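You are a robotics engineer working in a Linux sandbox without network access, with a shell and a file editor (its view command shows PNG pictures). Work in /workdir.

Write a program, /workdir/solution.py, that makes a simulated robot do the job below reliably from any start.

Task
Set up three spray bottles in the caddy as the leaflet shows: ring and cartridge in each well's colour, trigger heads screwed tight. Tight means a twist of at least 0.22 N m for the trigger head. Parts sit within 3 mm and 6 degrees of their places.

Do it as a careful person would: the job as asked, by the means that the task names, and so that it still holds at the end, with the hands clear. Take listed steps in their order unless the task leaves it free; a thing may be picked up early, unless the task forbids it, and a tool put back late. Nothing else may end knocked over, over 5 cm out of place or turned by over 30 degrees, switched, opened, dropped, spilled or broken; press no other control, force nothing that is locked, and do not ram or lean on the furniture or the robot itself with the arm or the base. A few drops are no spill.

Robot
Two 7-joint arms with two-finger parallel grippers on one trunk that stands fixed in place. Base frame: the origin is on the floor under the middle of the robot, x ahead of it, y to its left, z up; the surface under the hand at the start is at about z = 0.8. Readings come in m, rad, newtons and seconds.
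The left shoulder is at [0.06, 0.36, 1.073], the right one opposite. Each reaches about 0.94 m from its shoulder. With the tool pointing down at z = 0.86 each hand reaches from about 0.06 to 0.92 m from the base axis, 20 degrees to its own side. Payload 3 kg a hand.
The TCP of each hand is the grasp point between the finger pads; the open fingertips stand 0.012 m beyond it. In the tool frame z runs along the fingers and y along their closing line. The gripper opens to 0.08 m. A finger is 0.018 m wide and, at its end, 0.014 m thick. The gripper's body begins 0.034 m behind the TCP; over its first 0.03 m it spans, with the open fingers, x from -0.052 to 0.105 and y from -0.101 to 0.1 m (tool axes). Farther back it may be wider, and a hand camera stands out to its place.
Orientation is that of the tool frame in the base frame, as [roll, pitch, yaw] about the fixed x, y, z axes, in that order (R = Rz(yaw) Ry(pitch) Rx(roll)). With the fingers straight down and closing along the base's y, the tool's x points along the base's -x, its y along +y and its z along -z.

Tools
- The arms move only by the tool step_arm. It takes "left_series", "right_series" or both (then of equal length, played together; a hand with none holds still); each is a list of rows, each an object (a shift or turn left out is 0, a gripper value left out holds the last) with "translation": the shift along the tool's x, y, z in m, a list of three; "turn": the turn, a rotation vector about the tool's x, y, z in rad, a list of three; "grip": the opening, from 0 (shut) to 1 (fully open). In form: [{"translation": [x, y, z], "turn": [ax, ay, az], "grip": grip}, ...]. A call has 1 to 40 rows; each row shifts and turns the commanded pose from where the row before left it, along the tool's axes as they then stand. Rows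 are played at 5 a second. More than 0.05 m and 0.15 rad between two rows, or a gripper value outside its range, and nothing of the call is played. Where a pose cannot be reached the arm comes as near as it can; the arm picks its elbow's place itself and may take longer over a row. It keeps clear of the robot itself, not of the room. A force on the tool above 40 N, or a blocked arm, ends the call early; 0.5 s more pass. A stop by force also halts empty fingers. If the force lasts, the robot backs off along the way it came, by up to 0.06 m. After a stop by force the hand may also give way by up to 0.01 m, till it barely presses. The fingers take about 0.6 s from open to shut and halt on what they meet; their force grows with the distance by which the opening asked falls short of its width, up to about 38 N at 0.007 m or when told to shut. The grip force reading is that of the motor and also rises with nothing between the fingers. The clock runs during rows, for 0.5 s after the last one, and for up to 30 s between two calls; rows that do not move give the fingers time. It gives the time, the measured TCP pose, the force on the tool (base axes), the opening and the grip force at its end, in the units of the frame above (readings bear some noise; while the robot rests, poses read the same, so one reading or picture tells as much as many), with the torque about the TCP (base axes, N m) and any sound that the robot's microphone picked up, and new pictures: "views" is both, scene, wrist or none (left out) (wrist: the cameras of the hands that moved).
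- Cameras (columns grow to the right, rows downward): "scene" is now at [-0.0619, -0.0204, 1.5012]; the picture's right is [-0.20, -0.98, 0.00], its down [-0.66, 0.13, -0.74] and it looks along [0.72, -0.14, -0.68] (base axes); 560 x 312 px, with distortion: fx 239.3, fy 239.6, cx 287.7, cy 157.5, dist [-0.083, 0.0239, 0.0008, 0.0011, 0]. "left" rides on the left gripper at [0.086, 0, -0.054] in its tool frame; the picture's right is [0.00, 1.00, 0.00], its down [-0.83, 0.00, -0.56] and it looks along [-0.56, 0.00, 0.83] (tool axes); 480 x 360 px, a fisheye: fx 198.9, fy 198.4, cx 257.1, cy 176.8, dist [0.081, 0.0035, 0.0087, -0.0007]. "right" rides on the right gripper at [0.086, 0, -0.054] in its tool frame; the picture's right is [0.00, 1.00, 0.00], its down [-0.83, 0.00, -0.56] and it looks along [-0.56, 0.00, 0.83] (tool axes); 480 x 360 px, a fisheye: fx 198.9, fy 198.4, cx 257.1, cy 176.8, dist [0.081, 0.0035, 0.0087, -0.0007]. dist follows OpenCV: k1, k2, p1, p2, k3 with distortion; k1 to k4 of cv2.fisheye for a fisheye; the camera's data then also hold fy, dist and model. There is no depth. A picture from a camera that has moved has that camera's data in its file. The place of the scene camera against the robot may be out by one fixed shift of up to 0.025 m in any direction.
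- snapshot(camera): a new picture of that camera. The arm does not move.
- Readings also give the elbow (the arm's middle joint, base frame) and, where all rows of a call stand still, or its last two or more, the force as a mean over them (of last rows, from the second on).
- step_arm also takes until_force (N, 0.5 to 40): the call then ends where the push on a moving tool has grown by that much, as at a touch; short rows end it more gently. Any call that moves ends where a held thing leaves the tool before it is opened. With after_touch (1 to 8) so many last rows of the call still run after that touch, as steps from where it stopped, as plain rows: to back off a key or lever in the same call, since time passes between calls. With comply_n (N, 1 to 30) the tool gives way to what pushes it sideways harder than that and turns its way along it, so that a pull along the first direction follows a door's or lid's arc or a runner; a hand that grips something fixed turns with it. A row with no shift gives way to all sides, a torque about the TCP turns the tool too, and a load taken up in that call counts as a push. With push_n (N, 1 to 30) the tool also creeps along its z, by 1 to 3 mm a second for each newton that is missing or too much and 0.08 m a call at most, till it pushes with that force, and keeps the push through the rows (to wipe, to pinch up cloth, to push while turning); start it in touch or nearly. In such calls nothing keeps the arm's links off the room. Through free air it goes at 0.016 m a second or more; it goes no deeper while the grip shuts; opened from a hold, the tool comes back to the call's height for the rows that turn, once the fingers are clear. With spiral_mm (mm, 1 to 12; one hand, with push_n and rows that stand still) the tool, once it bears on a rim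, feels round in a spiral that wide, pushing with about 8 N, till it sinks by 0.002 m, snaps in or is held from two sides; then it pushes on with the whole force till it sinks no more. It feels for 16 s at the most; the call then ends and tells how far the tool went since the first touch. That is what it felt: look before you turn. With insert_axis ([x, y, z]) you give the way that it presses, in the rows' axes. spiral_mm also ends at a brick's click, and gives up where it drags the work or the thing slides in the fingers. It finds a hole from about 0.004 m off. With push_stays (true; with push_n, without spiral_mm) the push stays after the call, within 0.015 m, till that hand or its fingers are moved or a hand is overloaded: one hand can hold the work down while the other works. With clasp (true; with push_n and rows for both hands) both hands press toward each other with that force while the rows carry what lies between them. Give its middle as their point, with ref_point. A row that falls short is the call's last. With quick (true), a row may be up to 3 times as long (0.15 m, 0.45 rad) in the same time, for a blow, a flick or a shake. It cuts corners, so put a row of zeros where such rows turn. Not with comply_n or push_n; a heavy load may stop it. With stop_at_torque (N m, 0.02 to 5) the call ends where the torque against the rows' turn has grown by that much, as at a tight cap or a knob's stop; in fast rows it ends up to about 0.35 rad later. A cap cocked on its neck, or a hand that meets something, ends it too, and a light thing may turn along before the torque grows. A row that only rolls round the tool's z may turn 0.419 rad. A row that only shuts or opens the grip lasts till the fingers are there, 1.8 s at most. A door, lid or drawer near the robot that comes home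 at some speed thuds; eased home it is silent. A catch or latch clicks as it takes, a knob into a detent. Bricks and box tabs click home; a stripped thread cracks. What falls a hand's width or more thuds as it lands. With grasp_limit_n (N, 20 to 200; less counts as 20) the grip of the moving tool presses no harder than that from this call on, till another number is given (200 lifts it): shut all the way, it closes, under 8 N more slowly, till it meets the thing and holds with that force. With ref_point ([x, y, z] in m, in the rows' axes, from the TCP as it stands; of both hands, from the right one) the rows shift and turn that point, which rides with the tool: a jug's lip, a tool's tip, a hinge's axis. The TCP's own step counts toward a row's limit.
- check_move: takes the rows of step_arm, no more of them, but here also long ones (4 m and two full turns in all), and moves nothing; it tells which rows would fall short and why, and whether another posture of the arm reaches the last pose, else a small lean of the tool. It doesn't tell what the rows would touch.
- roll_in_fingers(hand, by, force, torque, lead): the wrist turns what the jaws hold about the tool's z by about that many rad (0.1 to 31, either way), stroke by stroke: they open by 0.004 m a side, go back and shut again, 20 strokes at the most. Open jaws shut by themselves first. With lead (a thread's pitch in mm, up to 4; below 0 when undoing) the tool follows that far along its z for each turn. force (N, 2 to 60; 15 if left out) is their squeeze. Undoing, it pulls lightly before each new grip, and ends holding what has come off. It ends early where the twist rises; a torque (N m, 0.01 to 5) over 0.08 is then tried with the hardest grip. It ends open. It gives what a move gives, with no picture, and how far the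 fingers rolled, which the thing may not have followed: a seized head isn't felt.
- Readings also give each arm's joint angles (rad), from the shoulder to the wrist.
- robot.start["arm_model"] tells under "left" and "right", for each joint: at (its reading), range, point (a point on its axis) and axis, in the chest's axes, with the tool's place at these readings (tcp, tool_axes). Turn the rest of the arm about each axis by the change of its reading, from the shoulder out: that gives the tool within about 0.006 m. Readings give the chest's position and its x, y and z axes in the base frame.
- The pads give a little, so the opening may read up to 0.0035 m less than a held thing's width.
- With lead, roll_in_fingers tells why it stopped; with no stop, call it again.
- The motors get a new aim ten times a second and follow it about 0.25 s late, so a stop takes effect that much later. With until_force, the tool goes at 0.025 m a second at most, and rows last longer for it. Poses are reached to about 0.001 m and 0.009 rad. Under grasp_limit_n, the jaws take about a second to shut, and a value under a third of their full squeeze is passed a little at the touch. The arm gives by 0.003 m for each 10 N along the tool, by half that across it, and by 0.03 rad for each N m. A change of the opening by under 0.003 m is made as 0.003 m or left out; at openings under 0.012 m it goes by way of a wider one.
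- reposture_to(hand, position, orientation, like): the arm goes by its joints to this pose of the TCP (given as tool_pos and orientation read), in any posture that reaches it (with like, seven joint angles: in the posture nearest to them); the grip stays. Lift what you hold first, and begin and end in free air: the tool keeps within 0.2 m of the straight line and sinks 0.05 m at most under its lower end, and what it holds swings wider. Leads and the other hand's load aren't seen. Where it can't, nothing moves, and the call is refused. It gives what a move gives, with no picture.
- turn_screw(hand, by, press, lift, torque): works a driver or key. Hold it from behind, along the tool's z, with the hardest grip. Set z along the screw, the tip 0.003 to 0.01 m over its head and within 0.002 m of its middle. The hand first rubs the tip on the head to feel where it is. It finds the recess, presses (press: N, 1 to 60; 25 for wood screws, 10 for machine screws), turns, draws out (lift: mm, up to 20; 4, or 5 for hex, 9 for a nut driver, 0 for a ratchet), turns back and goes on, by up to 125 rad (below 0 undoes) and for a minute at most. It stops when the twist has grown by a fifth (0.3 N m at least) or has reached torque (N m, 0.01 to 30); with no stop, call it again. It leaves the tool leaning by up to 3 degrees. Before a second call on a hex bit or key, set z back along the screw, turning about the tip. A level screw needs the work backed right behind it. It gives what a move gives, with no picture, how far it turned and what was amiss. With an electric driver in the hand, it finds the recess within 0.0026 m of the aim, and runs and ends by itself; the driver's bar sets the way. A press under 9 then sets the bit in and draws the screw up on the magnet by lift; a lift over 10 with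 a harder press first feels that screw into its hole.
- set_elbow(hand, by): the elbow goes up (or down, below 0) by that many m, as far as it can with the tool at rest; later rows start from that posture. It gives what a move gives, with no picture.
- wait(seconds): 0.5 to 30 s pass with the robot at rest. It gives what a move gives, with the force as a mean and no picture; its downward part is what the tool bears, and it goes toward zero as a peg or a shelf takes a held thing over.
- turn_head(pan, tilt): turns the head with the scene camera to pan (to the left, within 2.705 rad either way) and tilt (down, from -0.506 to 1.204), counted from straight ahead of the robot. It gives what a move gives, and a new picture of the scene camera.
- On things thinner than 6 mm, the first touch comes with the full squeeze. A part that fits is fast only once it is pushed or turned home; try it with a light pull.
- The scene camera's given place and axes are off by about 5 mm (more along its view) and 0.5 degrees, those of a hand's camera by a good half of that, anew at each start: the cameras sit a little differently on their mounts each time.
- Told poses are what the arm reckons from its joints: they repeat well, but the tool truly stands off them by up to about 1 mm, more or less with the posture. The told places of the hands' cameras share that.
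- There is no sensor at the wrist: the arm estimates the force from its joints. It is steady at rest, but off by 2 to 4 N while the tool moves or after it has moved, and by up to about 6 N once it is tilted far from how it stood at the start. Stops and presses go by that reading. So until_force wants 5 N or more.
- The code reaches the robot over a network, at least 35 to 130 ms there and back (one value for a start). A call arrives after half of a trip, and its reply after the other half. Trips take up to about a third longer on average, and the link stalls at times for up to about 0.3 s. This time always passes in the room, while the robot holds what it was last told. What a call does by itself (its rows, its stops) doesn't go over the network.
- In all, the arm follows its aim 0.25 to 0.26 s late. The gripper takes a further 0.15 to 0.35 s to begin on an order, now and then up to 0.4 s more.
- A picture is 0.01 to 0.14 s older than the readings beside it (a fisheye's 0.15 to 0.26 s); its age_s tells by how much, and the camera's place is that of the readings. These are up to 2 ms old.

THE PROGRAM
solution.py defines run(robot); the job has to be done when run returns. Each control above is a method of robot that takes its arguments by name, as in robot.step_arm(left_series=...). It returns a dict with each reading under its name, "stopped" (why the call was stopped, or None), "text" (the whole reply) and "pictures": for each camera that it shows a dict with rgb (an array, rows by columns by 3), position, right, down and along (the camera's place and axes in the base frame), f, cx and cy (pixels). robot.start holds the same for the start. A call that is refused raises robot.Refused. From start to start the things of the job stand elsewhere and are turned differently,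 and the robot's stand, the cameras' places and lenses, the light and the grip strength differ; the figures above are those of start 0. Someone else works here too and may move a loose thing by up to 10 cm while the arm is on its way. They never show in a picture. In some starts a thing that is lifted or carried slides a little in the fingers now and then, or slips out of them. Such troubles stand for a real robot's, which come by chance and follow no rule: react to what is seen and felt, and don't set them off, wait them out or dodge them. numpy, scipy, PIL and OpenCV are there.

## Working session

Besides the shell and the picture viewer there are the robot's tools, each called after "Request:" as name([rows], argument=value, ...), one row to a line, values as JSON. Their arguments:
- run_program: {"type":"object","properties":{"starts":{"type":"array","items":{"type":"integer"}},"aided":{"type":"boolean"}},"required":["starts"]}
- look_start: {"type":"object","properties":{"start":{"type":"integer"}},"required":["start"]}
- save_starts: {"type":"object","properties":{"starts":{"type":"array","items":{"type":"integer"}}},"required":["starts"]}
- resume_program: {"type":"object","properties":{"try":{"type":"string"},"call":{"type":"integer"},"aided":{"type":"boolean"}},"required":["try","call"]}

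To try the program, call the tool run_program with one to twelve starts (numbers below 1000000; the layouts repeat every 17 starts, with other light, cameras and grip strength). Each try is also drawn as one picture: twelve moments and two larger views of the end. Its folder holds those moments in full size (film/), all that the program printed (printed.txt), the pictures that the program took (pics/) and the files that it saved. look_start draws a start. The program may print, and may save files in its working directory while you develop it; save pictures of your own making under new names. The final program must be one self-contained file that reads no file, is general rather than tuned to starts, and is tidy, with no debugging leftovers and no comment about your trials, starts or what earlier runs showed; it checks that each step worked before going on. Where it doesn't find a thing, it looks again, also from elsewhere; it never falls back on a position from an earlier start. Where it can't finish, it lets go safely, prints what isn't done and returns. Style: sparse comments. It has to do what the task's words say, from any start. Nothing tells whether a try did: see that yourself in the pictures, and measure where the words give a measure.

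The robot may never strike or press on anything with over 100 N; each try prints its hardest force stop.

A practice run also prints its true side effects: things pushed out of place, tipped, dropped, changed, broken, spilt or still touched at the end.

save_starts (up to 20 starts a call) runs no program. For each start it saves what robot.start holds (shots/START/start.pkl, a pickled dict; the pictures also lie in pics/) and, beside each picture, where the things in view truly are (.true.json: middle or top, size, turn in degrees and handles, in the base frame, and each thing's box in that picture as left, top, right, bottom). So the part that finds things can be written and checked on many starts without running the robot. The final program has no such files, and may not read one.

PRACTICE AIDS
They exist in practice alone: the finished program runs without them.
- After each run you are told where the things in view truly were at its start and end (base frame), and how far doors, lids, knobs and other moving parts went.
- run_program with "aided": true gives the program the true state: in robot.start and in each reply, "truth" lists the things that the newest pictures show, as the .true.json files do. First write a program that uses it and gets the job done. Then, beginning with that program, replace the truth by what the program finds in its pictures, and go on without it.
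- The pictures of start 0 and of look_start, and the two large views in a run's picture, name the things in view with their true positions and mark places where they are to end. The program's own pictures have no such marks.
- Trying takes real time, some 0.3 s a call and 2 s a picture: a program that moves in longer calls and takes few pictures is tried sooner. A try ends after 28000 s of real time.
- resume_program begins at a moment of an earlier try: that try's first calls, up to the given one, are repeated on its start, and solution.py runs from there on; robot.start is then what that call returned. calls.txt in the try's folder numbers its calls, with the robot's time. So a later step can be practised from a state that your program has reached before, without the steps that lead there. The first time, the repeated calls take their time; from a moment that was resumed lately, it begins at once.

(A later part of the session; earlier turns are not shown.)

```bash
cd /workdir; awk '/PLAN blue ring/{n++} n>=1' runs/023_start6/log.txt | grep -v "track caddy\|stop:" | cut -c1-150 | head -14; echo; grep -A8 "PLAN head.*-> well" runs/023_start16/log.txt | cut -c1-200 | head -7; echo;  grep -B3 -A0 "track post #56" runs/023_start13/log.txt | cut -c1-150; grep -B4 "missed the red" runs/023_start5/log.txt | cut -c1-150;  grep -B4 "TROUBLE" runs/023_start10/log.txt | cut -c1-150; grep -B4 "TROUBLE the green ring" runs/023_start16/log.txt | cut -c1-150
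```

```text
[142 271s c102] PLAN blue ring [ 74 -27   6] -> well [-34   1  91] right cost 7 rough False w44 o58 z16 tilt 15/15
[147 277s c102]   track blue ring #26 s0.75 d[-0.3  0.1] -0.0 err[-0.3  0.   0.2] tilt 0/0 yaw -84.0
[150 280s c103]   track blue ring #27 s0.75 d[-0.  -0.1] 0.0 err[-0.4 -0.   0.2] tilt 0/0 yaw -84.0
[159 299s c104]   track bottle #28 s0.61 d[-0.2 -0.2] 0.0 err[-0.8  0.2 -0.3] tilt 0/0 yaw 90.0
[161 303s c104]   slide off [0.3 0.5 1.7] [-0.1 -0.  -0.4] [ 0.7 -0.2  1.7]
[162 304s c104]   slide off [ 0.2  0.3 21.5] [-0.1 -0.1  0.2] [ 0.4  0.7 -0.3]
[162 304s c104]   enter False left 21.0 w43.1 err[ 0.1 -0.3 -0.7] tilt 0/0 yaw 112.0
[165 307s c104]   grip #29 w43.1 s0.21 [0. 0. 0.] [0. 0. 0.] err[-0.3 -0.1 -1.6] tilt 0/15 yaw 112.0
[165 307s c104]   track bottle #29 s0.30 d[-0.1 -0.7] 0.0 err[  3.3  -0.6 -36.3] tilt 0/5 yaw 90.0
[166 309s c104]   slide off [0.5 0.  5.2] [ 0.1  0.3 -0.3] [-0.3  2.7 -1.6]
[166 309s c104]   enter False left 47.2 w43.1 err[-0.3 -0.1 -1.6] tilt 0/15 yaw 112.0
[169 311s c104]   grip #30 w43.1 s0.16 [0. 0. 0.] [0. 0. 0.] err[ 1.   0.4 -1.6] tilt 0/15 yaw 112.0
[169 311s c105]   track bottle #30 s0.19 d[0.7 0.2] 0.0 err[  7.9   0.5 -44.3] tilt 0/7 yaw 90.0
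[170 313s c105]   slide off [ 0.8 -0.6  4.8] [0.1 0.2 0.1] [-0.4  0.5 -0.8]

[294 625s c152] PLAN head [ 101 -123   81] -> well [ -34 -100   18] right cost 7 rough False w21 o44 z149 tilt 0/0
[302 638s c153]   track head #53 s0.69 d[ 0.4 -1. ] 0.8 err[-0.5  0.2 -0.6] tilt 0/0 yaw -75.0
[304 642s c153]   stop: step_arm stopped in row 1 (right hand): the force on the tool passed its limit at 40 N (the reading
[309 655s c155]   tube s0.14 [0. 0. 0.] [0. 0. 0.]
[309 655s c155]   grip #54 w19.1 s0.13 [0. 0. 0.] [0. 0. 0.] err[-83.7  34.9 146.7] tilt 0/0 yaw -74.0
[309 655s c155]   track caddy #54 s0.80 d[ 0.5 -0.1] -0.1 err[ 0.5 -0.1 -1.1] tilt 0/0 yaw -90.0
[309 655s c155]   track green cartridge #54 s0.84 d[-0.6 -0.1] 0.0 err[ 0.2 -0.3 -0.1] tilt 0/0 yaw 167.0

[327 684s c134]   track head #55 s0.76 d[ 0.7 -0.1] 0.1 err[0.2 0.4 0. ] tilt 101/101 yaw -22.0
[338 704s c137]   tube s0.67 [-0.3  1.1 -1.1] [-0.2 -0.6 -0.6]
[338 704s c137]   grip #56 w34.8 s0.48 [ 3.1  1.1 10.2] [-0.1  4.3 -0.6] err[-1.6  5.5  0.2] tilt 4/0 yaw -75.0
[338 704s c137]   track post #56 s0.78 d[ 0.  -0.6] -0.0 
[137 269s c83]   track blue ring #25 s0.67 d[-0.2  0.1] -0.0 err[ 0.6 -0.5  0.3] tilt 0/0 yaw -73.0
[137 269s c91] PLAN red ring [103 -59   6] -> mat [  30 -230    0] right cost 9 rough True w7 o20 z17 tilt 4/4
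[143 284s c91]   track red ring #26 s0.79 d[ 0.  -0.5] 0.0 err[ 0.3 -1.   0.2] tilt 0/0 yaw -5.0
[146 287s c92]   track red ring #27 s0.79 d[0.3 0.3] 0.0 err[ 0.6 -0.7  0.2] tilt 0/0 yaw -5.0
[149 293s c92] TROUBLE the fingers missed the red ring
[196 382s c86]   enter True left -0.8 w26.4 err[-0.2 -0.3 -0.8] tilt 0/1 yaw -136.0
[200 388s c86]   track blue cartridge #35 s0.71 d[0.6 0.7] 0.0 err[ 1.1  0.  -0.5] tilt 0/0 yaw -136.0
[200 388s c86] PLAN green cartridge [  72 -423    0] -> well [-36 -99  89] right cost 8 rough False w28 o42 z49 tilt 14/75
[203 392s c87]   track green cartridge #36 s0.43 d[-1.1  3.3] -0.3 err[-0.4  2.3 -0.2] tilt 89/86 yaw -5.0
[203 392s c87] TROUBLE the green cartridge is no longer where it was
--
[232 447s c90]   track caddy #42 s0.82 d[0.  1.6] -0.1 err[ 0.3  1.5 -1.4] tilt 0/0 yaw -90.0
[232 447s c91]   track green ring #42 s0.68 d[ 0.1 -1.5] -0.0 err[-0.1 -0.5  0.7] tilt 0/0 yaw 177.0
[235 454s c91]   enter True left -0.8 w26.0 err[ 0.7 -0.3 -0.3] tilt 0/3 yaw 117.0
[239 460s c91]   track green cartridge #43 s0.19 d[ 0.6 -0.4] -0.0 err[ 0.9 -0.8 -0.4] tilt 0/0 yaw 118.0
[239 460s c91] TROUBLE the green cartridge is not where it was put
[111 232s c82]   track caddy #21 s0.80 d[0.2 0.1] 0.0 err[ 0.2 -0.  -1.1] tilt 0/0 yaw -90.0
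[111 232s c82]   track bottle #21 s0.47 d[-0.   0.3] 0.0 err[ 0.2 -0.1  0. ] tilt 0/0 yaw 90.0
[114 239s c82]   enter True left -0.4 w43.0 err[-0.2  0.2 -0.3] tilt 0/0 yaw -109.0
[118 246s c82]   track green ring #22 s0.67 d[-0.6  0.3] 0.0 err[-0.4  0.2  1. ] tilt 0/0 yaw -109.0
[118 246s c82] TROUBLE the green ring is not where it was put
```

```bash
cd /workdir && ls && wc -l src/* hook.py && cat build.sh && cat src/i_job.py
```

```text
__pycache__
ba.log
ba.pkl
ba.py
ba2.pkl
both.sh
build.sh
dev.py
dims.py
ed.py
ex
fing.pkl
hook.py
lay
mk.py
mk2.py
mock.py
pics
pl.py
runs
shots
solution.py
src
src_022
start0
t1.py
t10.py
t11.py
t12.py
t13.py
t14.py
t15.py
t16.py
t17.py
t18.py
t19.py
t2.py
t20.py
t21.py
t3.py
t4.py
t5.py
t6.py
t7.py
t8.py
t9.py
tr.py
v
vw.py
   275 src/a_geom.py
   191 src/b_vision.py
   224 src/c_search.py
   154 src/d_arm.py
   293 src/e_plan.py
    85 src/f_rig.py
    98 src/g_scene.py
   209 src/h_eyes.py
   378 src/i_job.py
   114 hook.py
  2021 total
cd /workdir; cat src/*.py > solution.py; [ "$1" = final ] || cat hook.py >> solution.py; python -m py_compile solution.py


# ---------------------------------------------------------------- the job

IN_HAND = np.array([0.4 * MM, 0.15 * MM, 3 * MM, 0.1 * DEG, 0.3 * DEG, 0.15 * DEG])
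SWUNG = np.array([0.01 * MM, 0.01 * MM, 0.01 * MM, 1 * DEG, 1 * DEG, 1 * DEG])
SLIP = {"bottle": 22, "ring": 12, "cartridge": 12, "head": 5}  # mm by which a part may hang lower than reckoned
EASY = 24
TIGHT = 0.42
PATIENCE = 7  # troubles in a row, with no part set up between them


class Job(Scout):
    def __init__(self, robot):
        super().__init__(robot)
        self.focus = None  # where to look again after trouble
        self.clear = set()  # parts that the bottles will not shut in
        self.tries = 0  # of putting down the part in the hand

    def progress(self):
        return len(self.scene.seated()) if self.scene and self.scene.wells else -1

    def run(self):
        troubles, best, doubt = 0, -1, False
        while troubles < PATIENCE and (doubt or self.progress() < len(NAMES)):
            try:
                if self.progress() < 0:
                    self.survey()
                elif doubt:
                    self.recover()
                elif self.held():
                    self.deliver()
                else:
                    self.take(self.choose())
                doubt = False
                if self.progress() > best:
                    troubles, best = 0, self.progress()
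            except Trouble as trouble:
                print(f"Trying again: {trouble}.")
                troubles, doubt = troubles + 1, True
        self.finish()

    def recover(self):
        if self.held() and not self.holding():
            self.grip, self.focus = None, self.rig.tool(self.plan.arm)[:3, 3]
        for arm in self.arms:
            if self.rig.tool(arm)[2, 3] < MAT + 0.22:
                self.withdraw(arm, check=False)
        if self.held():
            self.follow_caddy(self.plan.arm)
            return
        point, self.focus = self.focus, None
        if point is not None:
            self.review(point)
        if point is None or self.scene.missing():
            self.review()

    def finish(self):
        for step in (self.put_away, self.let_go, lambda: self.park(self.arms[0]), lambda: self.park(self.arms[1])):
            try:
                step()
            except Trouble as trouble:
                print(f"While finishing: {trouble}.")
        if self.progress() < 0:
            print("Not done: the caddy was not found, so nothing is set up.")
            return
        undone = [f"{kind} of the {well.colour} well" for kind in PARTS for well in self.scene.wells
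                  if kind not in well.parts]
        print(f"Not done: {', '.join(undone)}." if undone else "All three bottles are set up.")

    def put_away(self):
        if self.held() and self.holding():
            self.tries = PATIENCE
            self.deliver()

    def let_go(self):
        """Sets a part that is still in the hand down on whatever is under it."""
        if self.held() and self.holding():
            arm, T = self.plan.arm, self.rig.tool(self.plan.arm)
            self.rig.slide(arm, [shift(Z, MAT - T[2, 3]) @ T], until_force=7)
            self.rig.grip(arm, self.plan.opening)
            self.grip = None
            self.withdraw(arm)

    # Choosing the next move

    def choose(self):
        scene, kind = self.scene, self.scene.stage()
        self.focus = None
        if kind == "bottle":
            shut_in = [body for body in scene.loose if body.kind != kind and not self.stays_in_reach(body)]
            plan = next(filter(None, map(self.aside, shut_in)), None) or next(filter(None, map(self.unblock, shut_in)), None)
            if plan:
                return plan
        bodies = [body for body in scene.loose if body.kind == kind]
        bodies = list(filter(standing, bodies)) or bodies
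        plan = cheapest(self.direct(body, scene.world(body)) for body in bodies)
        if not plan or plan.cost > EASY:
            plan = cheapest([plan] + [self.aside(body) for body in bodies if not standing(body)])
        plan = plan or next(filter(None, map(self.unblock, bodies)), None)
        if not plan:
            raise Trouble(f"no {kind} is in reach" if bodies else f"a {kind} is missing")
        return plan

    def direct(self, body, world):
        return plan_move(self.arms, world, body, self.scene.goal_for(self.arms, world, body))

    def graspable(self, body, world):
        holds = rough_holds(self.arms, world, body)
        return any(reach(arm, world, body.T[None], holds, holds.cost)[0].min(initial=np.inf) < 7 for arm in self.arms)

    def stays_in_reach(self, body):
        if body not in self.clear and not body.moves:
            later = self.scene.later(body)
            plan = self.direct(body, later)
            if not (plan and plan.cost < EASY or self.graspable(body, later)):
                return False
        self.clear.add(body)
        return True

    def aside(self, body, avoid=()):
        """A plan that moves the body to a better place on the mat."""
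        if body.moves > 2:
            return None
        world, goal = self.scene.world(body), self.scene.layby_for(self.arms, body, avoid)
        plan = plan_move(self.arms, world, body, goal)
        if goal and (not plan or plan.cost > goal.cost.min() + 9):
            plan = cheapest([plan, plan_move(self.arms, world, body, goal, rough_holds(self.arms, world, body))])
        if plan:
            plan.cost += 6 * body.moves
        return plan

    def unblock(self, body):
        """A plan that moves away a neighbour which keeps the hand from the body."""
        others = sorted((other for other in self.scene.loose if other is not body and not standing(other)),
                        key=lambda other: np.linalg.norm(other.centre - body.centre))
        around = body.centre + MM * lathe((50, 0), (100, 0), sides=16)
        for count in range(1, min(len(others), 3) + 1):
            if self.graspable(body, self.scene.world(body, *others[:count])):
                return next(filter(None, (self.aside(other, [around]) for other in others[count - 1::-1])), None)
        return None

    # Taking a part

    def holding(self):
        return self.rig.width(self.plan.arm) > 1 * MM

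    def take(self, plan):
        rig, scene, arm, body = self.rig, self.scene, plan.arm, plan.body
        self.plan, self.focus, self.tries, body.T = plan, body.centre, 0, plan.pick
        body.failed.append(body.T @ plan.hold)
        way = way_out(arm, scene.world(), body.T @ plan.hold, plan.opening)[0]
        self.travel(arm, way[-1], plan.q_pick)
        rig.grip(arm, plan.opening)
        for stop in way[::-1]:
            if stop is not way[-1] and rig.slide(arm, [body.T @ inv(plan.pick) @ stop], until_force=10):
                raise Trouble(f"something is in the way above the {body.name}")
            self.aim(body, rig.look(arm))
        T = body.T @ plan.hold
        if rig.slide(arm, [T], until_force=10) and apart(rig.tool(arm), T)[0] > 2.5 * MM:
            raise Trouble(f"the hand met something on its way to the {body.name}")
        short = (inv(rig.tool(arm)) @ T)[:3, 3] * (1, 0, 1)
        rig.play(arm, [{"grip": 0.0}])
        if abs(rig.width(arm) - plan.width + 1.5 * MM) > min(6 * MM, 0.6 * plan.width):
            rig.grip(arm, plan.opening)
            raise Trouble(f"the fingers missed the {body.name}")
        self.grip = pose(short) @ inv(plan.shut)
        scene.loose.remove(body)
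        body.failed = []
        if standing(body):
            if rig.slide(arm, [shift(Z, h) @ rig.tool(arm) for h in (25 * MM, MOUTH["post"] + 25 * MM)], until_force=12):
                raise Trouble("the head does not come out of its post")
        else:
            self.withdraw(arm)

    def aim(self, body, view):
        """Corrects the pose of the part that the hand is about to take."""
        edges = Edges(body, view, 1, [self.scene.board] + self.scene.bodies(body))
        if edges.count < 0.3 * edges.total:
            return
        slack = FLAT * (1, 1, 1, 1, 1, 1 if SPINS[body.kind] <= 4 or lean(body.T) > 10 * DEG else 0.001)
        T = self.track(body, [view], slack)
        if T is None or not within(T, body.T, 12 * MM, 8 * DEG):
            raise Trouble(f"the {body.name} is no longer where it was")
        body.T = T

    def withdraw(self, arm, check=True):
        """Gets the hand, with what it holds, out into the open."""
        way = way_out(arm, self.scene.world(), self.rig.tool(arm), self.rig.width(arm), self.load(arm))[0]
        stopped = self.rig.slide(arm, way, until_force=12)
        if check and (stopped or self.held() and not self.holding()):
            raise Trouble(f"the {arm.side} hand was stopped or lost its part on the way up")

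    # Putting it down

    def replan(self):
        """Plans anew where to put the part in the hand: on to its goal, else somewhere safe."""
        scene, old, body = self.scene, self.plan, self.plan.body
        world, hold = scene.world(), inv(self.grip)[None]
        holds = Holds(hold, hold, np.array([old.width]), np.array([old.opening]), np.zeros(1), old.rough)
        goals = [scene.goal_for(self.arms, world, body)] * (self.tries < 4 and not old.rough and old.goal.kind != "mat")
        goals.append(scene.post_goal(self.arms, world) if standing(body) else scene.layby_for(self.arms, body))
        for goal in filter(None, goals):
            cost, q = reach(old.arm, world, goal.poses, holds, goal.cost[:, None], goal.rise)
            if np.isfinite(cost.min()):
                old.goal, old.place, old.q_place = goal, goal.poses[cost.argmin()], q[cost.argmin(), 0]
                return
        old.goal, old.place, old.q_place = Goal("mat", [body.T], 10 * MM), body.T, old.q_pick

    def deliver(self):
        if self.tries:
            self.replan()
        self.tries += 1
        rig, scene, plan = self.rig, self.scene, self.plan
        arm, body, goal = plan.arm, plan.body, plan.goal
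        self.focus = carry(plan.place, body.shape.centre)
        self.travel(arm, goal.hover @ plan.place @ inv(self.grip), plan.q_place)
        self.lower(plan)
        if goal.kind == "well" and body.kind == "head":
            self.screw(arm, scene.well_at(plan.place))
        body.T = rig.tool(arm) @ self.grip
        rig.play(arm, [{"grip": float(plan.opening / Rig.SPAN)}, {}])
        self.grip = None
        if goal.kind == "well":
            well = scene.well_at(plan.place)
            body.T = well.seat(body.kind)
            well.parts[body.kind] = body
        else:
            body.T = plan.place
            body.moves += goal.kind == "mat"
            scene.loose.append(body)
        self.withdraw(arm)
        self.confirm(body, goal, rig.look(arm))

    def confirm(self, body, goal, view):
        T = self.track(body, [view], SEATED if goal.kind == "well" and body.kind != "head" else FLAT)
        body.T = body.T if T is None else T
        if not self.sits(body, [view]) if goal.kind == "well" else T is None:
            raise Trouble(f"the {body.name} is not where it was put")

    def check_grip(self, view):
        """Finds out how the part sits in the fingers, where it may have slid and swung."""
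        plan, head = self.plan, self.plan.body.kind == "head"
        downs = [np.arctan2(-T[2, 0], -T[2, 2]) for T in (view.tool, plan.pick @ plan.hold)]
        downs = downs[:1 + (abs(downs[0] - downs[1]) > 30 * DEG)]
        swings = range(-21, 22, 7) if head else (-12, -6, 0, 6, 12) if len(downs) > 1 else [0]
        guesses = []
        for down, slide, swing in itertools.product(downs, range(0, 21 if head else 11, 5), swings):
            frame = view.tool @ turn(Y, down)
            guess = plan.body.at(frame @ shift(Z, slide * MM) @ turn(Y, swing * DEG - down) @ self.grip)
            fit([guess], [view], IN_HAND * ((2.5, 1, 1, 1, 10, 1) if head else 1), (6, 4, 2.5, 1.5), frame=frame)
            guess.score = support(guess, [view]) - 0.004 * slide - 0.005 * abs(swing)
            guesses.append(guess)
        best = max(guesses, key=lambda guess: guess.score)
        if best.score > 0.3:
            self.grip = inv(view.tool) @ best.T
        if head and plan.goal.kind != "mat":
            self.sight_tube(view)

    def sight_tube(self, view):
        """Swings the held head about the grip till the end of its tube lies where the view shows it."""
        guesses, across = [], unit(np.cross(Y, self.grip[:3, 2]))
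        for ahead, aside in itertools.product((0, -2, 2), (0, -1, 1)):
            guess = Body("tube", view.tool @ turn(Y, ahead * DEG) @ turn(across, aside * DEG) @ self.grip)
            fit([guess], [view], SWUNG, FINE, frame=view.tool)
            guess.score = support(guess, [view]) - 0.02 * abs(ahead) - 0.02 * abs(aside)
            guesses.append(guess)
        best = max(guesses, key=lambda guess: guess.score)
        if best.score > 0.45:
            self.grip = inv(view.tool) @ best.T

    def anchored(self, plan, view):
        """The place of the plan, corrected by where the view shows what takes the part."""
        scene = self.scene
        if plan.goal.kind == "mat":
            return plan.place
        if plan.goal.kind == "post":
            post = self.sighted(Body("post", pose(np.r_[plan.place[:2, 3], MAT])), [view], SEATED, scene.board)
            return pose(np.r_[post.T[:2, 3], plan.place[2, 3]], plan.place[:3, :3]) if post.score > 0.5 else plan.place
        T = self.track(scene.caddy, [view], FLAT * 0.2)
        if T is None:
            raise Trouble("the caddy is no longer where it was")
        place = T @ inv(scene.caddy.T) @ plan.place
        scene.move_caddy(T)
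        well = scene.well_at(place)
        if not well.top:
            return place
        seen = self.sighted(well.top, [view], SEATED)
        if seen.score > 0.35:
            change = shift((seen.centre - well.top.centre) * (1, 1, 0), 1)
            place = change @ place
            for part in well.parts.values():
                part.T = change @ part.T
        return place

    def lower(self, plan):
        """Lowers the part in the hand into its place; after a miss it looks again and tries a little off."""
        rig, arm, goal = self.rig, plan.arm, plan.goal
        for missed, off in enumerate((0, 0, 2, -2)):
            view = rig.look(arm)
            if not self.holding():
                raise Trouble(f"the {plan.body.name} slipped out of the fingers")
            if plan.body.kind == "head" or missed and plan.body.shape.opaque:
                self.check_grip(view)
            plan.place = self.anchored(plan, view)
            T = plan.place @ inv(self.grip)
            if self.enter(plan, T, shift(unit(np.cross(T[:3, 1], Z)), off * MM)):
                return
            T = rig.tool(arm)
            clear = shift(Z, max(plan.place[2, 3] + goal.mouth - (T @ self.grip)[2, 3], 0) + 12 * MM) @ T
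            rig.slide(arm, [clear, goal.hover @ plan.place @ inv(self.grip)], 15 * MM)
        raise Trouble(f"the {plan.body.name} does not go into its place")

    def enter(self, plan, T, off):
        """Feels its way down to the pose, slowly through the mouth; tells whether it got there."""
        def descend(heights, steps, force, aside=pose()):
            return not rig.slide(arm, [aside @ shift(Z, h * MM) @ T for h in heights], MM * np.array(steps), until_force=force)

        def left():
            return (rig.tool(arm) - T)[2, 3] / MM

        rig, arm, mouth, slip = self.rig, plan.arm, plan.goal.mouth / MM, SLIP[plan.body.kind]
        if plan.goal.kind == "mat":
            descend((mouth + slip, -2), (5, 3), 7)
            return left() < slip + 15
        if descend((mouth + 25, mouth + slip), 5, 10, off) and descend([mouth - 6], 1 + slip / 10, 7, off):
            descend((20, -0.5), (5, 2.5), 11)
        if plan.body.kind != "head":
            return left() < slip + 3
        if 4 < left() < 24:  # the collar sits on the rim
            rig.play(arm, [{}] * 3, push_n=10, spiral_mm=3, insert_axis=(-T[2, :3]).tolist())
        return left() < 4

    # Screwing a head on

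    def regrip(self, arm, height):
        """Lets go of the head, turns the hand back by half a turn above it, and takes it again at the height."""
        now = self.rig.tool(arm)[2, 3]
        rows = [{"grip": 0.5}, {}, {}] + [{"translation": [0, 0, (now - height - 34 * MM) / 2]}] * 2 + [{}]
        rows += [{"turn": [0, 0, -np.pi / 8]}] * 8 + [{}] + [{"translation": [0, 0, 34 * MM / 3]}] * 3 + [{}, {"grip": 0.0}]
        if self.rig.play(arm, rows) or not self.holding():
            raise Trouble("the fingers lost the head while screwing it on")
        self.grip = turn(Z, np.pi) @ self.grip

    def twist(self, arm, angle, step, **options):
        """Turns the head clockwise under a light push; tells how far it went and whether it was stopped."""
        joint, R, count = self.rig.joints(arm)[6], self.rig.tool(arm)[:3, :3], int(angle / step) + 1
        stopped = self.rig.play(arm, [{"turn": [0, 0, angle / count]}] * count, push_n=10, **options)
        about = self.rig.joints(arm)[6] - joint
        return about + wrap(heading(R.T @ self.rig.tool(arm)[:3, 0]) - about), stopped

    def tighten(self, arm):
        """Turns on in small steps while the twist grows; tells whether it got tight."""
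        for step in range(6):
            self.rig.play(arm, [{"turn": [0, 0, 1.7 * DEG]}, {}, {}], push_n=10)
            torque = self.rig.read(arm, "torque")[2]
            if torque > TIGHT or torque < 0.1 * step:
                return torque > TIGHT
        return False

    def screw(self, arm, well):
        rig, scene, turned = self.rig, self.scene, 0.0
        seat = well.seat("head")[2, 3] + HOLDS["standing head"].T[0, 2, 3]
        while turned < scene.thread + 2 * np.pi:
            room, quick = arm.high[6] - 0.13 - rig.joints(arm)[6], scene.thread - 35 * DEG - turned
            if room < (0.15 if quick > 0.1 else 0.8):
                self.regrip(arm, seat + THREAD_TRAVEL * max(1 - turned / scene.thread, 0))
                continue
            angle, step = (min(room, quick), 0.2) if quick > 0.1 else (min(room - 0.3, 1.5), 0.05)
            gone, stopped = self.twist(arm, angle, step, stop_at_torque=0.3)
            turned += gone
            if stopped and self.tighten(arm):
                return
        raise Trouble("the head does not get tight")


def run(robot):
    Job(robot).run()
```

```bash
cd /workdir && cat src/a_geom.py src/b_vision.py
```

```text
"""Sets up three spray bottles in the caddy: bottles, rings, cartridges, then trigger heads."""
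import copy
import itertools

import cv2
import numpy as np
from scipy.spatial import ConvexHull, cKDTree
from scipy.spatial.transform import Rotation

MM = 0.001
DEG = np.pi / 180
X, Y, Z = np.eye(3)
COUNTER = 0.800
MAT = COUNTER + 12 * MM
COLOURS = ("red", "green", "blue")
PARTS = ("bottle", "ring", "cartridge", "head")
CHANNEL = {"red": 0, "green": 1, "blue": 2, "white": 3, "dark": 4}


# ---------------------------------------------------------------- poses

def pose(p=(0, 0, 0), R=np.eye(3)):
    T = np.eye(4)
    T[:3, :3], T[:3, 3] = R, p
    return T


def turn(axis, angle):
    """A turn about the axis, or a stack of them for a row of angles."""
    T = np.tile(np.eye(4), np.shape(angle) + (1, 1))
    T[..., :3, :3] = Rotation.from_rotvec(np.multiply.outer(angle, axis)).as_matrix()
    return T


def shift(axis, distance):
    steps = np.multiply.outer(distance, axis)
    T = np.tile(np.eye(4), steps.shape[:-1] + (1, 1))
    T[..., :3, 3] = steps
    return T


def twist(d):
    return pose(d[:3], Rotation.from_rotvec(d[3:]).as_matrix())


def inv(T):
    return np.linalg.inv(T)


def carry(T, points):
    return points @ T[..., :3, :3].swapaxes(-1, -2) + (T[:3, 3] if T.ndim == 2 else T[:, None, :3, 3])


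def unit(v):
    return v / np.maximum(np.linalg.norm(v, axis=-1, keepdims=True), 1e-12)


def rotvec(R):
    return Rotation.from_matrix(R).as_rotvec()


def heading(v):
    return np.arctan2(v[..., 1], v[..., 0])


def wrap(angle, period=2 * np.pi):
    return (angle + period / 2) % period - period / 2


def lean(T):
    return np.arccos(np.clip(T[..., 2, 2], -1, 1))


DOWN = turn(Y, np.pi)


# ---------------------------------------------------------------- shapes (given in mm)

def lathe(*profile, sides=24):
    a = np.arange(sides) * 2 * np.pi / sides
    return np.vstack([np.c_[r * np.cos(a), r * np.sin(a), np.full(sides, z)] for r, z in profile])


def block(x, y, z):
    return np.array(list(itertools.product(x, y, z)), float)


def slab(half, *outline):
    return np.array([(x, y, z) for x, z in outline for y in (-half, half)], float)


def rounded(half, r, z):
    a = (np.arange(16) - np.arange(16) // 4) * np.pi / 6
    corner = np.repeat([(1, 1), (-1, 1), (-1, -1), (1, -1)], 4, axis=0) * (half - r)
    return np.c_[corner + r * np.c_[np.cos(a), np.sin(a)], np.full(16, z)]


def square(half, x, y, z):
    return np.array([(x + a * half, y + b * half, z) for a, b in ((1, 1), (-1, 1), (-1, -1), (1, -1))])


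def along(a, b, step):
    n = max(1, int(round(np.linalg.norm(b - a) / step)))
    return a + (b - a) * ((np.arange(n) + 0.5) / n)[:, None]


class Piece:
    """A convex solid of one tone. Holes are outlines on its top face, darker than the face."""

    def __init__(self, points, tone, holes=(), creases=False, clear=False):
        self.hull = ConvexHull(points * MM)
        self.corners = self.hull.points[self.hull.vertices]
        self.planes = np.unique(np.round(self.hull.equations, 7), axis=0)
        self.centre = self.corners.mean(0)
        self.radius = np.linalg.norm(self.corners - self.centre, axis=1).max()
        self.tone, self.holes, self.creases, self.clear = tone, holes, creases, clear

    def edges(self, step):
        """Rows of point, tangent, the two face normals, the way out of the tone, crease flag."""
        hull = self.hull
        for i, near in enumerate(hull.neighbors):
            for k, j in enumerate(near):
                n1, n2 = hull.equations[i, :3], hull.equations[j, :3]
                if i < j and n1 @ n2 < 0.9999:
                    a, b = hull.points[np.delete(hull.simplices[i], k)]
                    for p in along(a, b, step):
                        yield np.r_[p, unit(b - a), n1, n2, unit(n1 + n2), self.creases and n1 @ n2 < 0.6]
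        for hole in self.holes:
            for a, b in zip(hole * MM, np.roll(hole, -1, 0) * MM):
                for p in along(a, b, step):
                    yield np.r_[p, unit(b - a), Z, -Z, np.cross(Z, unit(b - a)), 2]

    def skin(self, step):
        points = []
        for a, b, c in self.hull.points[self.hull.simplices]:
            n = int(max(np.linalg.norm(u - v) for u, v in ((a, b), (b, c), (c, a))) / step * 1.5) + 1
            i, j = np.triu_indices(n + 1)
            points.append(a + np.outer(i, b - a) / n + np.outer(j - i, c - a) / n)
        points = np.vstack([self.corners] + points)
        return points[np.unique(np.floor(points / step), axis=0, return_index=True)[1]]

    def depth(self, points):
        return -(points @ self.planes[:, :3].T + self.planes[:, 3]).max(-1)

    def hides(self, eye, points, near=1.2 * MM):
        """Whether the lines from the points to the eye pass through the solid."""
        height = points @ self.planes[:, :3].T + self.planes[:, 3]
        slope = unit(eye - points) @ self.planes[:, :3].T
        with np.errstate(divide="ignore", invalid="ignore"):
            t = -(height + 0.1 * MM) / slope
        enter = np.where(slope < 0, t, -np.inf).max(1)
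        leave = np.where(slope >= 0, t, np.inf).min(1)
        return (leave > enter) & (leave > near) & (enter < np.linalg.norm(eye - points, axis=1))


class Shape:
    def __init__(self, pieces, step):
        self.pieces = pieces
        rows = []
        for piece in pieces:
            own = np.array([np.r_[row, CHANNEL.get(piece.tone, -1)] for row in piece.edges(step * MM)])
            for other in pieces:
                if other is not piece and other.tone == piece.tone:
                    own = own[other.depth(own[:, :3]) < -0.3 * MM]
            rows.append(own)
        rows = np.vstack(rows)
        self.point, self.tangent, self.face1, self.face2, self.out = rows[:, :15].reshape(-1, 5, 3).swapaxes(0, 1)
        self.mark, self.channel = rows[:, 15].astype(int), rows[:, 16].astype(int)
        self.corners = np.vstack([piece.corners for piece in pieces])
        self.centre = (self.corners.min(0) + self.corners.max(0)) / 2
        self.radius = np.linalg.norm(self.corners - self.centre, axis=1).max()
        self.middle = np.average([p.centre for p in pieces], 0, [p.hull.volume for p in pieces])
        self.opaque = not any(piece.clear for piece in pieces)
        self.enough = 0.5 if self.opaque else 0.38
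        self.skin = np.vstack([piece.skin(max(4, min(step, 8)) * MM) for piece in pieces if piece.radius < 0.3])

    def only(self, chosen):
        """Keeps the chosen edge samples."""
        for name in ("point", "tangent", "face1", "face2", "out", "mark", "channel"):
            setattr(self, name, getattr(self, name)[chosen])
        return self

    def hides(self, eye, points):
        hidden = np.zeros(len(points), bool)
        ray = unit(eye - points)
        for piece in self.pieces:
            close = np.linalg.norm(np.cross(piece.centre - points, ray), axis=1) < piece.radius
            if close.any() and not piece.clear:
                hidden[close] |= piece.hides(eye, points[close])
        return hidden

    def outline(self, eye):
        """The edge samples seen from the eye, and which of them border the tone."""
        first, second = (np.sum((eye - self.point) * face, 1) > 0 for face in (self.face1, self.face2))
        rim = np.where(self.mark == 2, first, first != second)
        seen = np.flatnonzero(rim | (first & second & (self.mark == 1)))
        seen = seen[~self.hides(eye, self.point[seen] + np.outer(self.mark[seen] == 2, 1.5 * MM * Z))]
        return seen, rim[seen]


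def ring_shape(colour):
    wall = lathe((14.7, 0), (21.7, 0), (14.7, 12.4), (21.7, 12)).reshape(4, 24, 3)
    return Shape([Piece(wall[:, [k - 2, k - 1, k]].reshape(-1, 3), colour, creases=True) for k in range(0, 24, 2)], 3.5)


def cartridge_shape(colour):
    return Shape([Piece(lathe((8.9, 0), (10.6, 1), (10.6, 46.8)), colour),
                  Piece(lathe((13.6, 46.8), (13.6, 48.6)), "white", holes=[lathe((3, 47.2), sides=12)])], 3)


def post_pieces(foot):
    return [Piece(lathe((7.9, 0), (7.9, 101), sides=16) + foot, "grey"),
            Piece(lathe((13.9, 101), (13.9, 113), sides=16) + foot, "grey", creases=True,
                  holes=[lathe((3.8, 113), sides=12) + foot])]


def pads_shape():
    """The outer edges of the open fingers' dark pads, in the tool frame."""
    shape = Shape([Piece(block((-9.4, 9.7), (41 * side, 48.8 * side), (-5.1, 8.7)), "dark") for side in (-1, 1)], 1.5)
    return shape.only(abs(shape.point[:, 1]) > 42 * MM)


POSTS = [np.array([115, y, 0]) for y in (-120, 0, 120)]
WELLS = [np.array([0, y, 39.2]) for y in (100, 0, -100)]
SHAPES = {
    "bottle": Shape([
        Piece(np.vstack([rounded(24.7, 9.3, 0), rounded(24.7, 9.3, 83.4), rounded(23.6, 8.2, 84.5)]), "glass", clear=True),
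        Piece(lathe((18, 85.1), (18, 85.6)), "white"),
        Piece(lathe((13.4, 85.1), (13.8, 115.2)), "white", holes=[lathe((11.4, 115.2))])], 4),
    "head": Shape([
        Piece(lathe((1.9, 0), (1.9, 93.3), sides=12), "white"),
        Piece(lathe((17.8, 93.3), (17.8, 111.5)), "white"),
        Piece(lathe((11.6, 111.5), (11.6, 133)), "white"),
        Piece(slab(9.1, (-24.5, 139.6), (-23, 143.6), (-15.4, 151.3), (-8.1, 152.3), (37.2, 154.6), (37.4, 137.7),
                   (12.6, 130.5), (-14.1, 130.7)), "white"),
        Piece(block((37, 50.6), (-6.1, 6.1), (140.2, 152.2)), "grey"),
        Piece(slab(4.7, (23.9, 137.8), (35.4, 137.8), (49, 106), (44.2, 104.6)), "grey")], 4),
    "caddy": Shape([Piece(block((-36, 36), (-144.9, 144.9), (0, 39.2)), "white", creases=True,
                          holes=[square(26, *well) for well in WELLS])], 7),
    "board": Shape([Piece(block((-157.5, 157.5), (-387.4, 387.4), (-0.5, 0)), "dark")]
                   + [piece for post in POSTS for piece in post_pieces(post)], 14),
    "leaflet": Shape([Piece(slab(208, (-96, 2), (51, 2), (55, 267)), "grey", creases=True),
                      Piece(block((-96, 98), (-208, 208), (0, 2)), "grey")], 12),
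    "post": Shape(post_pieces(np.zeros(3))[1:], 2),
    "tube": Shape([Piece(lathe((1.9, 0), (1.9, 93.3)), "grey")], 2),
    "pads": pads_shape(),
}
SHAPES["tube"].only(SHAPES["tube"].point[:, 2] < 30 * MM)
SHAPES["board"].skin = MM * np.vstack([lathe(*((14, z) for z in np.linspace(4, 114, 15)), (7, 114), sides=14) + post
                                       for post in POSTS])
for _colour in COLOURS:
    SHAPES[_colour + " ring"] = ring_shape(_colour)
    SHAPES[_colour + " cartridge"] = cartridge_shape(_colour)


class Body:
    def __init__(self, name, T):
        self.name, self.T, self.shape = name, T, SHAPES[name]
        self.kind = name.split()[-1]
        self.views, self.score, self.moves, self.failed = [], 0.0, 0, []

    @property
    def centre(self):
        return carry(self.T, self.shape.centre)

    @property
    def skin(self):
        return carry(self.T, self.shape.skin)

    def at(self, T):
        return Body(self.name, T)

    def hides(self, eye, points):
        back = inv(self.T)
        return self.shape.hides(carry(back, eye), carry(back, points))


# ---------------------------------------------------------------- pictures

def hand_pieces(opening):
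    pieces = [Piece(block((-20.5, 20.5), (-104, 104), (-110, -35)), "grey")]
    gap = opening / MM / 2
    for side in (-1, 1):
        tip = block((-10.5, 10.5), (gap - 0.5, gap + 15), (-6, 14))
        root = block((-14, 14), (gap + 6, gap + 30), (-36, -20))
        pieces.append(Piece(np.vstack([tip, root]) * (1, side, 1), "grey"))
    return pieces


def camera_pose(picture):
    axes = np.c_[picture["right"], picture["down"], picture["along"]]
    return pose(picture["position"], Rotation.from_matrix(axes).as_matrix())


class View:
    """A picture of a hand's fisheye, which sits at `seat` on the tool; its views share the correction `mount`."""

    def __init__(self, picture, tool, opening, seat, mount):
        self.told, self.tool, self.mount = tool @ seat, tool, mount
        self.focus = np.array([picture["f"], picture["fy"]])
        self.middle = np.array([picture["cx"], picture["cy"]])
        self.dist = np.r_[np.asarray(picture["dist"])[::-1], 1]
        self.raw = np.asarray(picture["rgb"])
        self.opening = opening
        self.mask()
        self.develop(self.raw.astype(np.float32))

    def mask(self):
        """Marks the pixels that the hand leaves free."""
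        size = self.raw.shape
        v, u = np.mgrid[1.5:size[0]:4, 1.5:size[1]:4]
        flat = (np.c_[u.ravel(), v.ravel()] - self.middle) / self.focus
        table = np.linspace(0, 1.4, 100)
        angle = np.interp(np.linalg.norm(flat, axis=1), table * np.polyval(self.dist, table ** 2), table)
        in_tool = inv(self.tool) @ self.T
        far = carry(in_tool, np.c_[unit(flat) * np.sin(angle)[:, None], np.cos(angle)])
        free = angle < 62 * DEG
        for piece in hand_pieces(self.opening):
            free &= ~piece.hides(in_tool[:3, 3], far)
        free = cv2.resize(free.reshape(u.shape).astype(np.float32), size[1::-1])
        free[:3], free[-3:], free[:, :3], free[:, -3:] = 0, 0, 0, 0
        self.valid = (free > 0.9).astype(np.float32)

    def develop(self, rgb):
        pixels = rgb[self.valid > 0]
        grey = pixels[np.ptp(pixels, axis=1) < 0.25 * pixels.max(1)]
        rgb = rgb / grey.mean(0)
        rgb /= np.percentile(rgb.mean(2)[self.valid > 0], 92)
        self.rgb = cv2.GaussianBlur(rgb, (0, 0), 0.6).astype(np.float32)
        low, middle, high = np.moveaxis(np.sort(self.rgb, 2), 2, 0)
        hues = np.clip(2.5 * (self.rgb - middle[..., None]) / (high[..., None] + 0.15) - 0.15, 0, 1)
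        self.tones = np.dstack([hues, np.minimum(low, 1.3), 1 - np.minimum(high, 1.0)])
        steps = np.linalg.norm(self.rgb[:, 1:] - self.rgb[:, :-1], axis=2)
        self.grain = np.percentile(steps[self.valid[:, 1:] > 0], 35)

    @property
    def T(self):
        return self.told @ twist(self.mount)

    def project(self, points):
        T = self.T
        q = (points - T[:3, 3]) @ T[:3, :3]
        r = np.hypot(q[..., 0], q[..., 1]) + 1e-9
        angle = np.minimum(np.arctan2(r, q[..., 2]), 1.5)
        return q[..., :2] * (angle * np.polyval(self.dist, angle ** 2) / r)[..., None] * self.focus + self.middle


def pad_view(views):
    """The mean of one camera's views with open fingers: it shows the pads against an even ground."""
    mean = copy.copy(views[0])
    mean.develop(np.mean([view.raw for view in views], 0, np.float32))
    mean.valid = np.ones_like(mean.valid)
    return mean


def sample(image, uv, how=cv2.INTER_LINEAR):
    return cv2.remap(image, uv.astype(np.float32), None, how)


class Edges:
    """Where a body's edges should lie in a view, and where the picture has them."""

    def __init__(self, body, view, reach, others=()):
        shape, eye = body.shape, view.T[:3, 3]
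        seen, rim = shape.outline(carry(inv(body.T), eye))
        self.total = len(seen)
        points = carry(body.T, shape.point[seen])
        uv = view.project(points)
        keep = sample(view.valid, uv[:, None])[:, 0] > 0.99 if len(seen) else np.zeros(0, bool)
        for other in others:
            if keep.any() and np.linalg.norm(np.cross(other.centre - eye, unit(body.centre - eye))) < (
                    other.shape.radius + shape.radius):
                keep[keep] = ~other.hides(eye, points[keep])
        self.count = keep.sum()
        if self.count < 6:
            self.count = 0
            return
        seen, rim, uv, self.points = seen[keep], rim[keep], uv[keep], points[keep]
        slope = (view.project(self.points[:, None] + 1e-5 * np.eye(3)) - uv[:, None]) / 1e-5
        run, out = (np.einsum("ni,nij->nj", v[seen] @ body.T[:3, :3].T, slope) for v in (shape.tangent, shape.out))
        self.length = np.linalg.norm(run, axis=1) / np.linalg.norm(slope, axis=(1, 2)) * np.sqrt(2)
        run = unit(run)
        normal = run[:, ::-1] * (1, -1)
        normal *= np.where(np.sum(normal * out, 1) < 0, -1, 1)[:, None]
        self.slope = np.einsum("nij,nj->ni", slope, normal)
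        self.uv, self.normal = uv, normal
        self.trace(view, run, np.where(rim, shape.channel[seen], -1), reach)

    def trace(self, view, run, channel, reach):
        steps = np.arange(-np.ceil(reach) - 1.5, np.ceil(reach) + 1.6, 0.5)
        line = self.uv[:, None] + steps[:, None] * self.normal[:, None]
        rgb = sum(sample(view.rgb, line + s * run[:, None], cv2.INTER_CUBIC) for s in (-1, 0, 1)) / 3
        strength = np.linalg.norm(rgb[:, 2:] - rgb[:, :-2], axis=2)
        tones = np.dstack([sample(view.tones[..., :4], line), sample(view.tones[..., 4], line)])
        tone = tones[np.arange(self.count), :, channel]
        falls = (tone[:, :-2] > tone[:, 2:]) | (channel < 0)[:, None]
        rows, steps = np.arange(self.count), steps[2:-2]
        inner = strength[:, 1:-1]
        peak = (inner >= strength[:, :-2]) & (inner > strength[:, 2:])
        merit = peak * np.where(falls[:, 1:-1], 1, np.where(channel < 3, 0.05, 0.2)[:, None])
        merit = merit * np.sqrt(inner) * np.exp(-0.7 * (steps / reach) ** 2)
        best = merit.argmax(1)
        a, b, c = (strength[rows, best + k] for k in range(3))
        self.miss = steps[best] + 0.25 * (a - c) / np.minimum(a - 2 * b + c, -1e-6)
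        self.trust = (merit[rows, best] > 0) * b ** 2 / (b ** 2 + (2.5 * view.grain) ** 2) * np.minimum(self.length, 1)
        self.trust *= np.where(falls[rows, best + 1], 1, np.where(channel < 3, 0.05, 0.5))


def support(body, views, others=()):
    """The share of the body's visible edges that the pictures bear out."""
    found = expected = 0.0
    for view in views:
        edges = Edges(body, view, 3, others)
        if edges.count:
            weight = 1 / np.linalg.norm(body.centre - view.T[:3, 3]) ** 2
            found += weight * np.sum(edges.trust * np.exp(-(edges.miss / 0.9) ** 2))
            expected += weight * np.minimum(edges.length, 1).sum()
    return found / expected if expected else 0.0


FLAT = np.array([20 * MM, 20 * MM, 0.1 * MM, 0.05 * DEG, 0.05 * DEG, 20 * DEG])
FREE = np.array([20 * MM, 20 * MM, 10 * MM, 15 * DEG, 15 * DEG, 20 * DEG])
MOUNT = np.array([2 * MM, 2 * MM, 3.5 * MM, 0.25 * DEG, 0.25 * DEG, 0.25 * DEG])
PAD_WEIGHT = 30  # the pads ride with the camera, so their edges are free of the arm's errors
COARSE, FINE = (6, 5, 4, 3, 2, 2, 1.5), (3, 2, 2, 1.5)


def fit(bodies, views, slack, reaches=COARSE, others=(), frame=None, pad_views=()):
    """Moves the bodies, and the mounts of the pad views' cameras, till the edges match the pictures.

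    The slack tells how far a body may shift and turn, about the frame's origin and axes.
    """
    mounts = [view.mount for view in pad_views]
    size = 6 * (len(bodies) + len(mounts))
    spread = np.r_[np.broadcast_to(slack, (len(bodies), 6)).ravel(), np.tile(MOUNT, len(mounts))]
    frames = [pose(body.centre) if frame is None else frame for body in bodies]
    begin = [body.T for body in bodies]
    state = np.r_[np.zeros(6 * len(bodies)), np.ravel(mounts)]
    for reach in reaches:
        sights = [(Edges(body, view, reach, [b for b in (*bodies, *others) if b is not body]), view,
                   [(i, frames[i] @ pose(state[6 * i:6 * i + 3]), 1)])
                  for (i, body), view in itertools.product(enumerate(bodies), views)]
        sights += [(Edges(Body("pads", view.tool), view, 1.5 * reach), view, []) for view in pad_views]
        blocks = []
        for edges, view, pivots in sights:
            if not edges.count:
                continue
            J = np.zeros((edges.count, size))
            pivots += [(len(bodies) + k, view.T, -1) for k, mount in enumerate(mounts) if mount is view.mount]
            for k, F, sign in pivots:
                lever = np.cross(edges.points - F[:3, 3], edges.slope)
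                J[:, 6 * k:6 * k + 6] = sign * np.c_[edges.slope @ F[:3, :3], lever @ F[:3, :3]]
            blocks.append((J, edges.miss, edges.trust * (PAD_WEIGHT if view in pad_views else 1)))
        if not blocks:
            return
        J, miss, trust = (np.concatenate(part) for part in zip(*blocks))
        step = np.zeros(size)
        for scale in (reach, reach / 2, reach / 3):
            weight = trust / (1 + ((miss - J @ step) / scale) ** 2) ** 2 / (0.25 * reach + 0.4) ** 2
            step = np.linalg.solve((J.T * weight) @ J + np.diag(spread ** -2),
                                   J.T @ (weight * miss) - state / spread ** 2)
        state += step
        for i, body in enumerate(bodies):
            body.T = frames[i] @ twist(state[6 * i:6 * i + 6]) @ inv(frames[i]) @ begin[i]
        for mount, value in zip(mounts, state[6 * len(bodies):].reshape(-1, 6)):
            mount[:] = value
```

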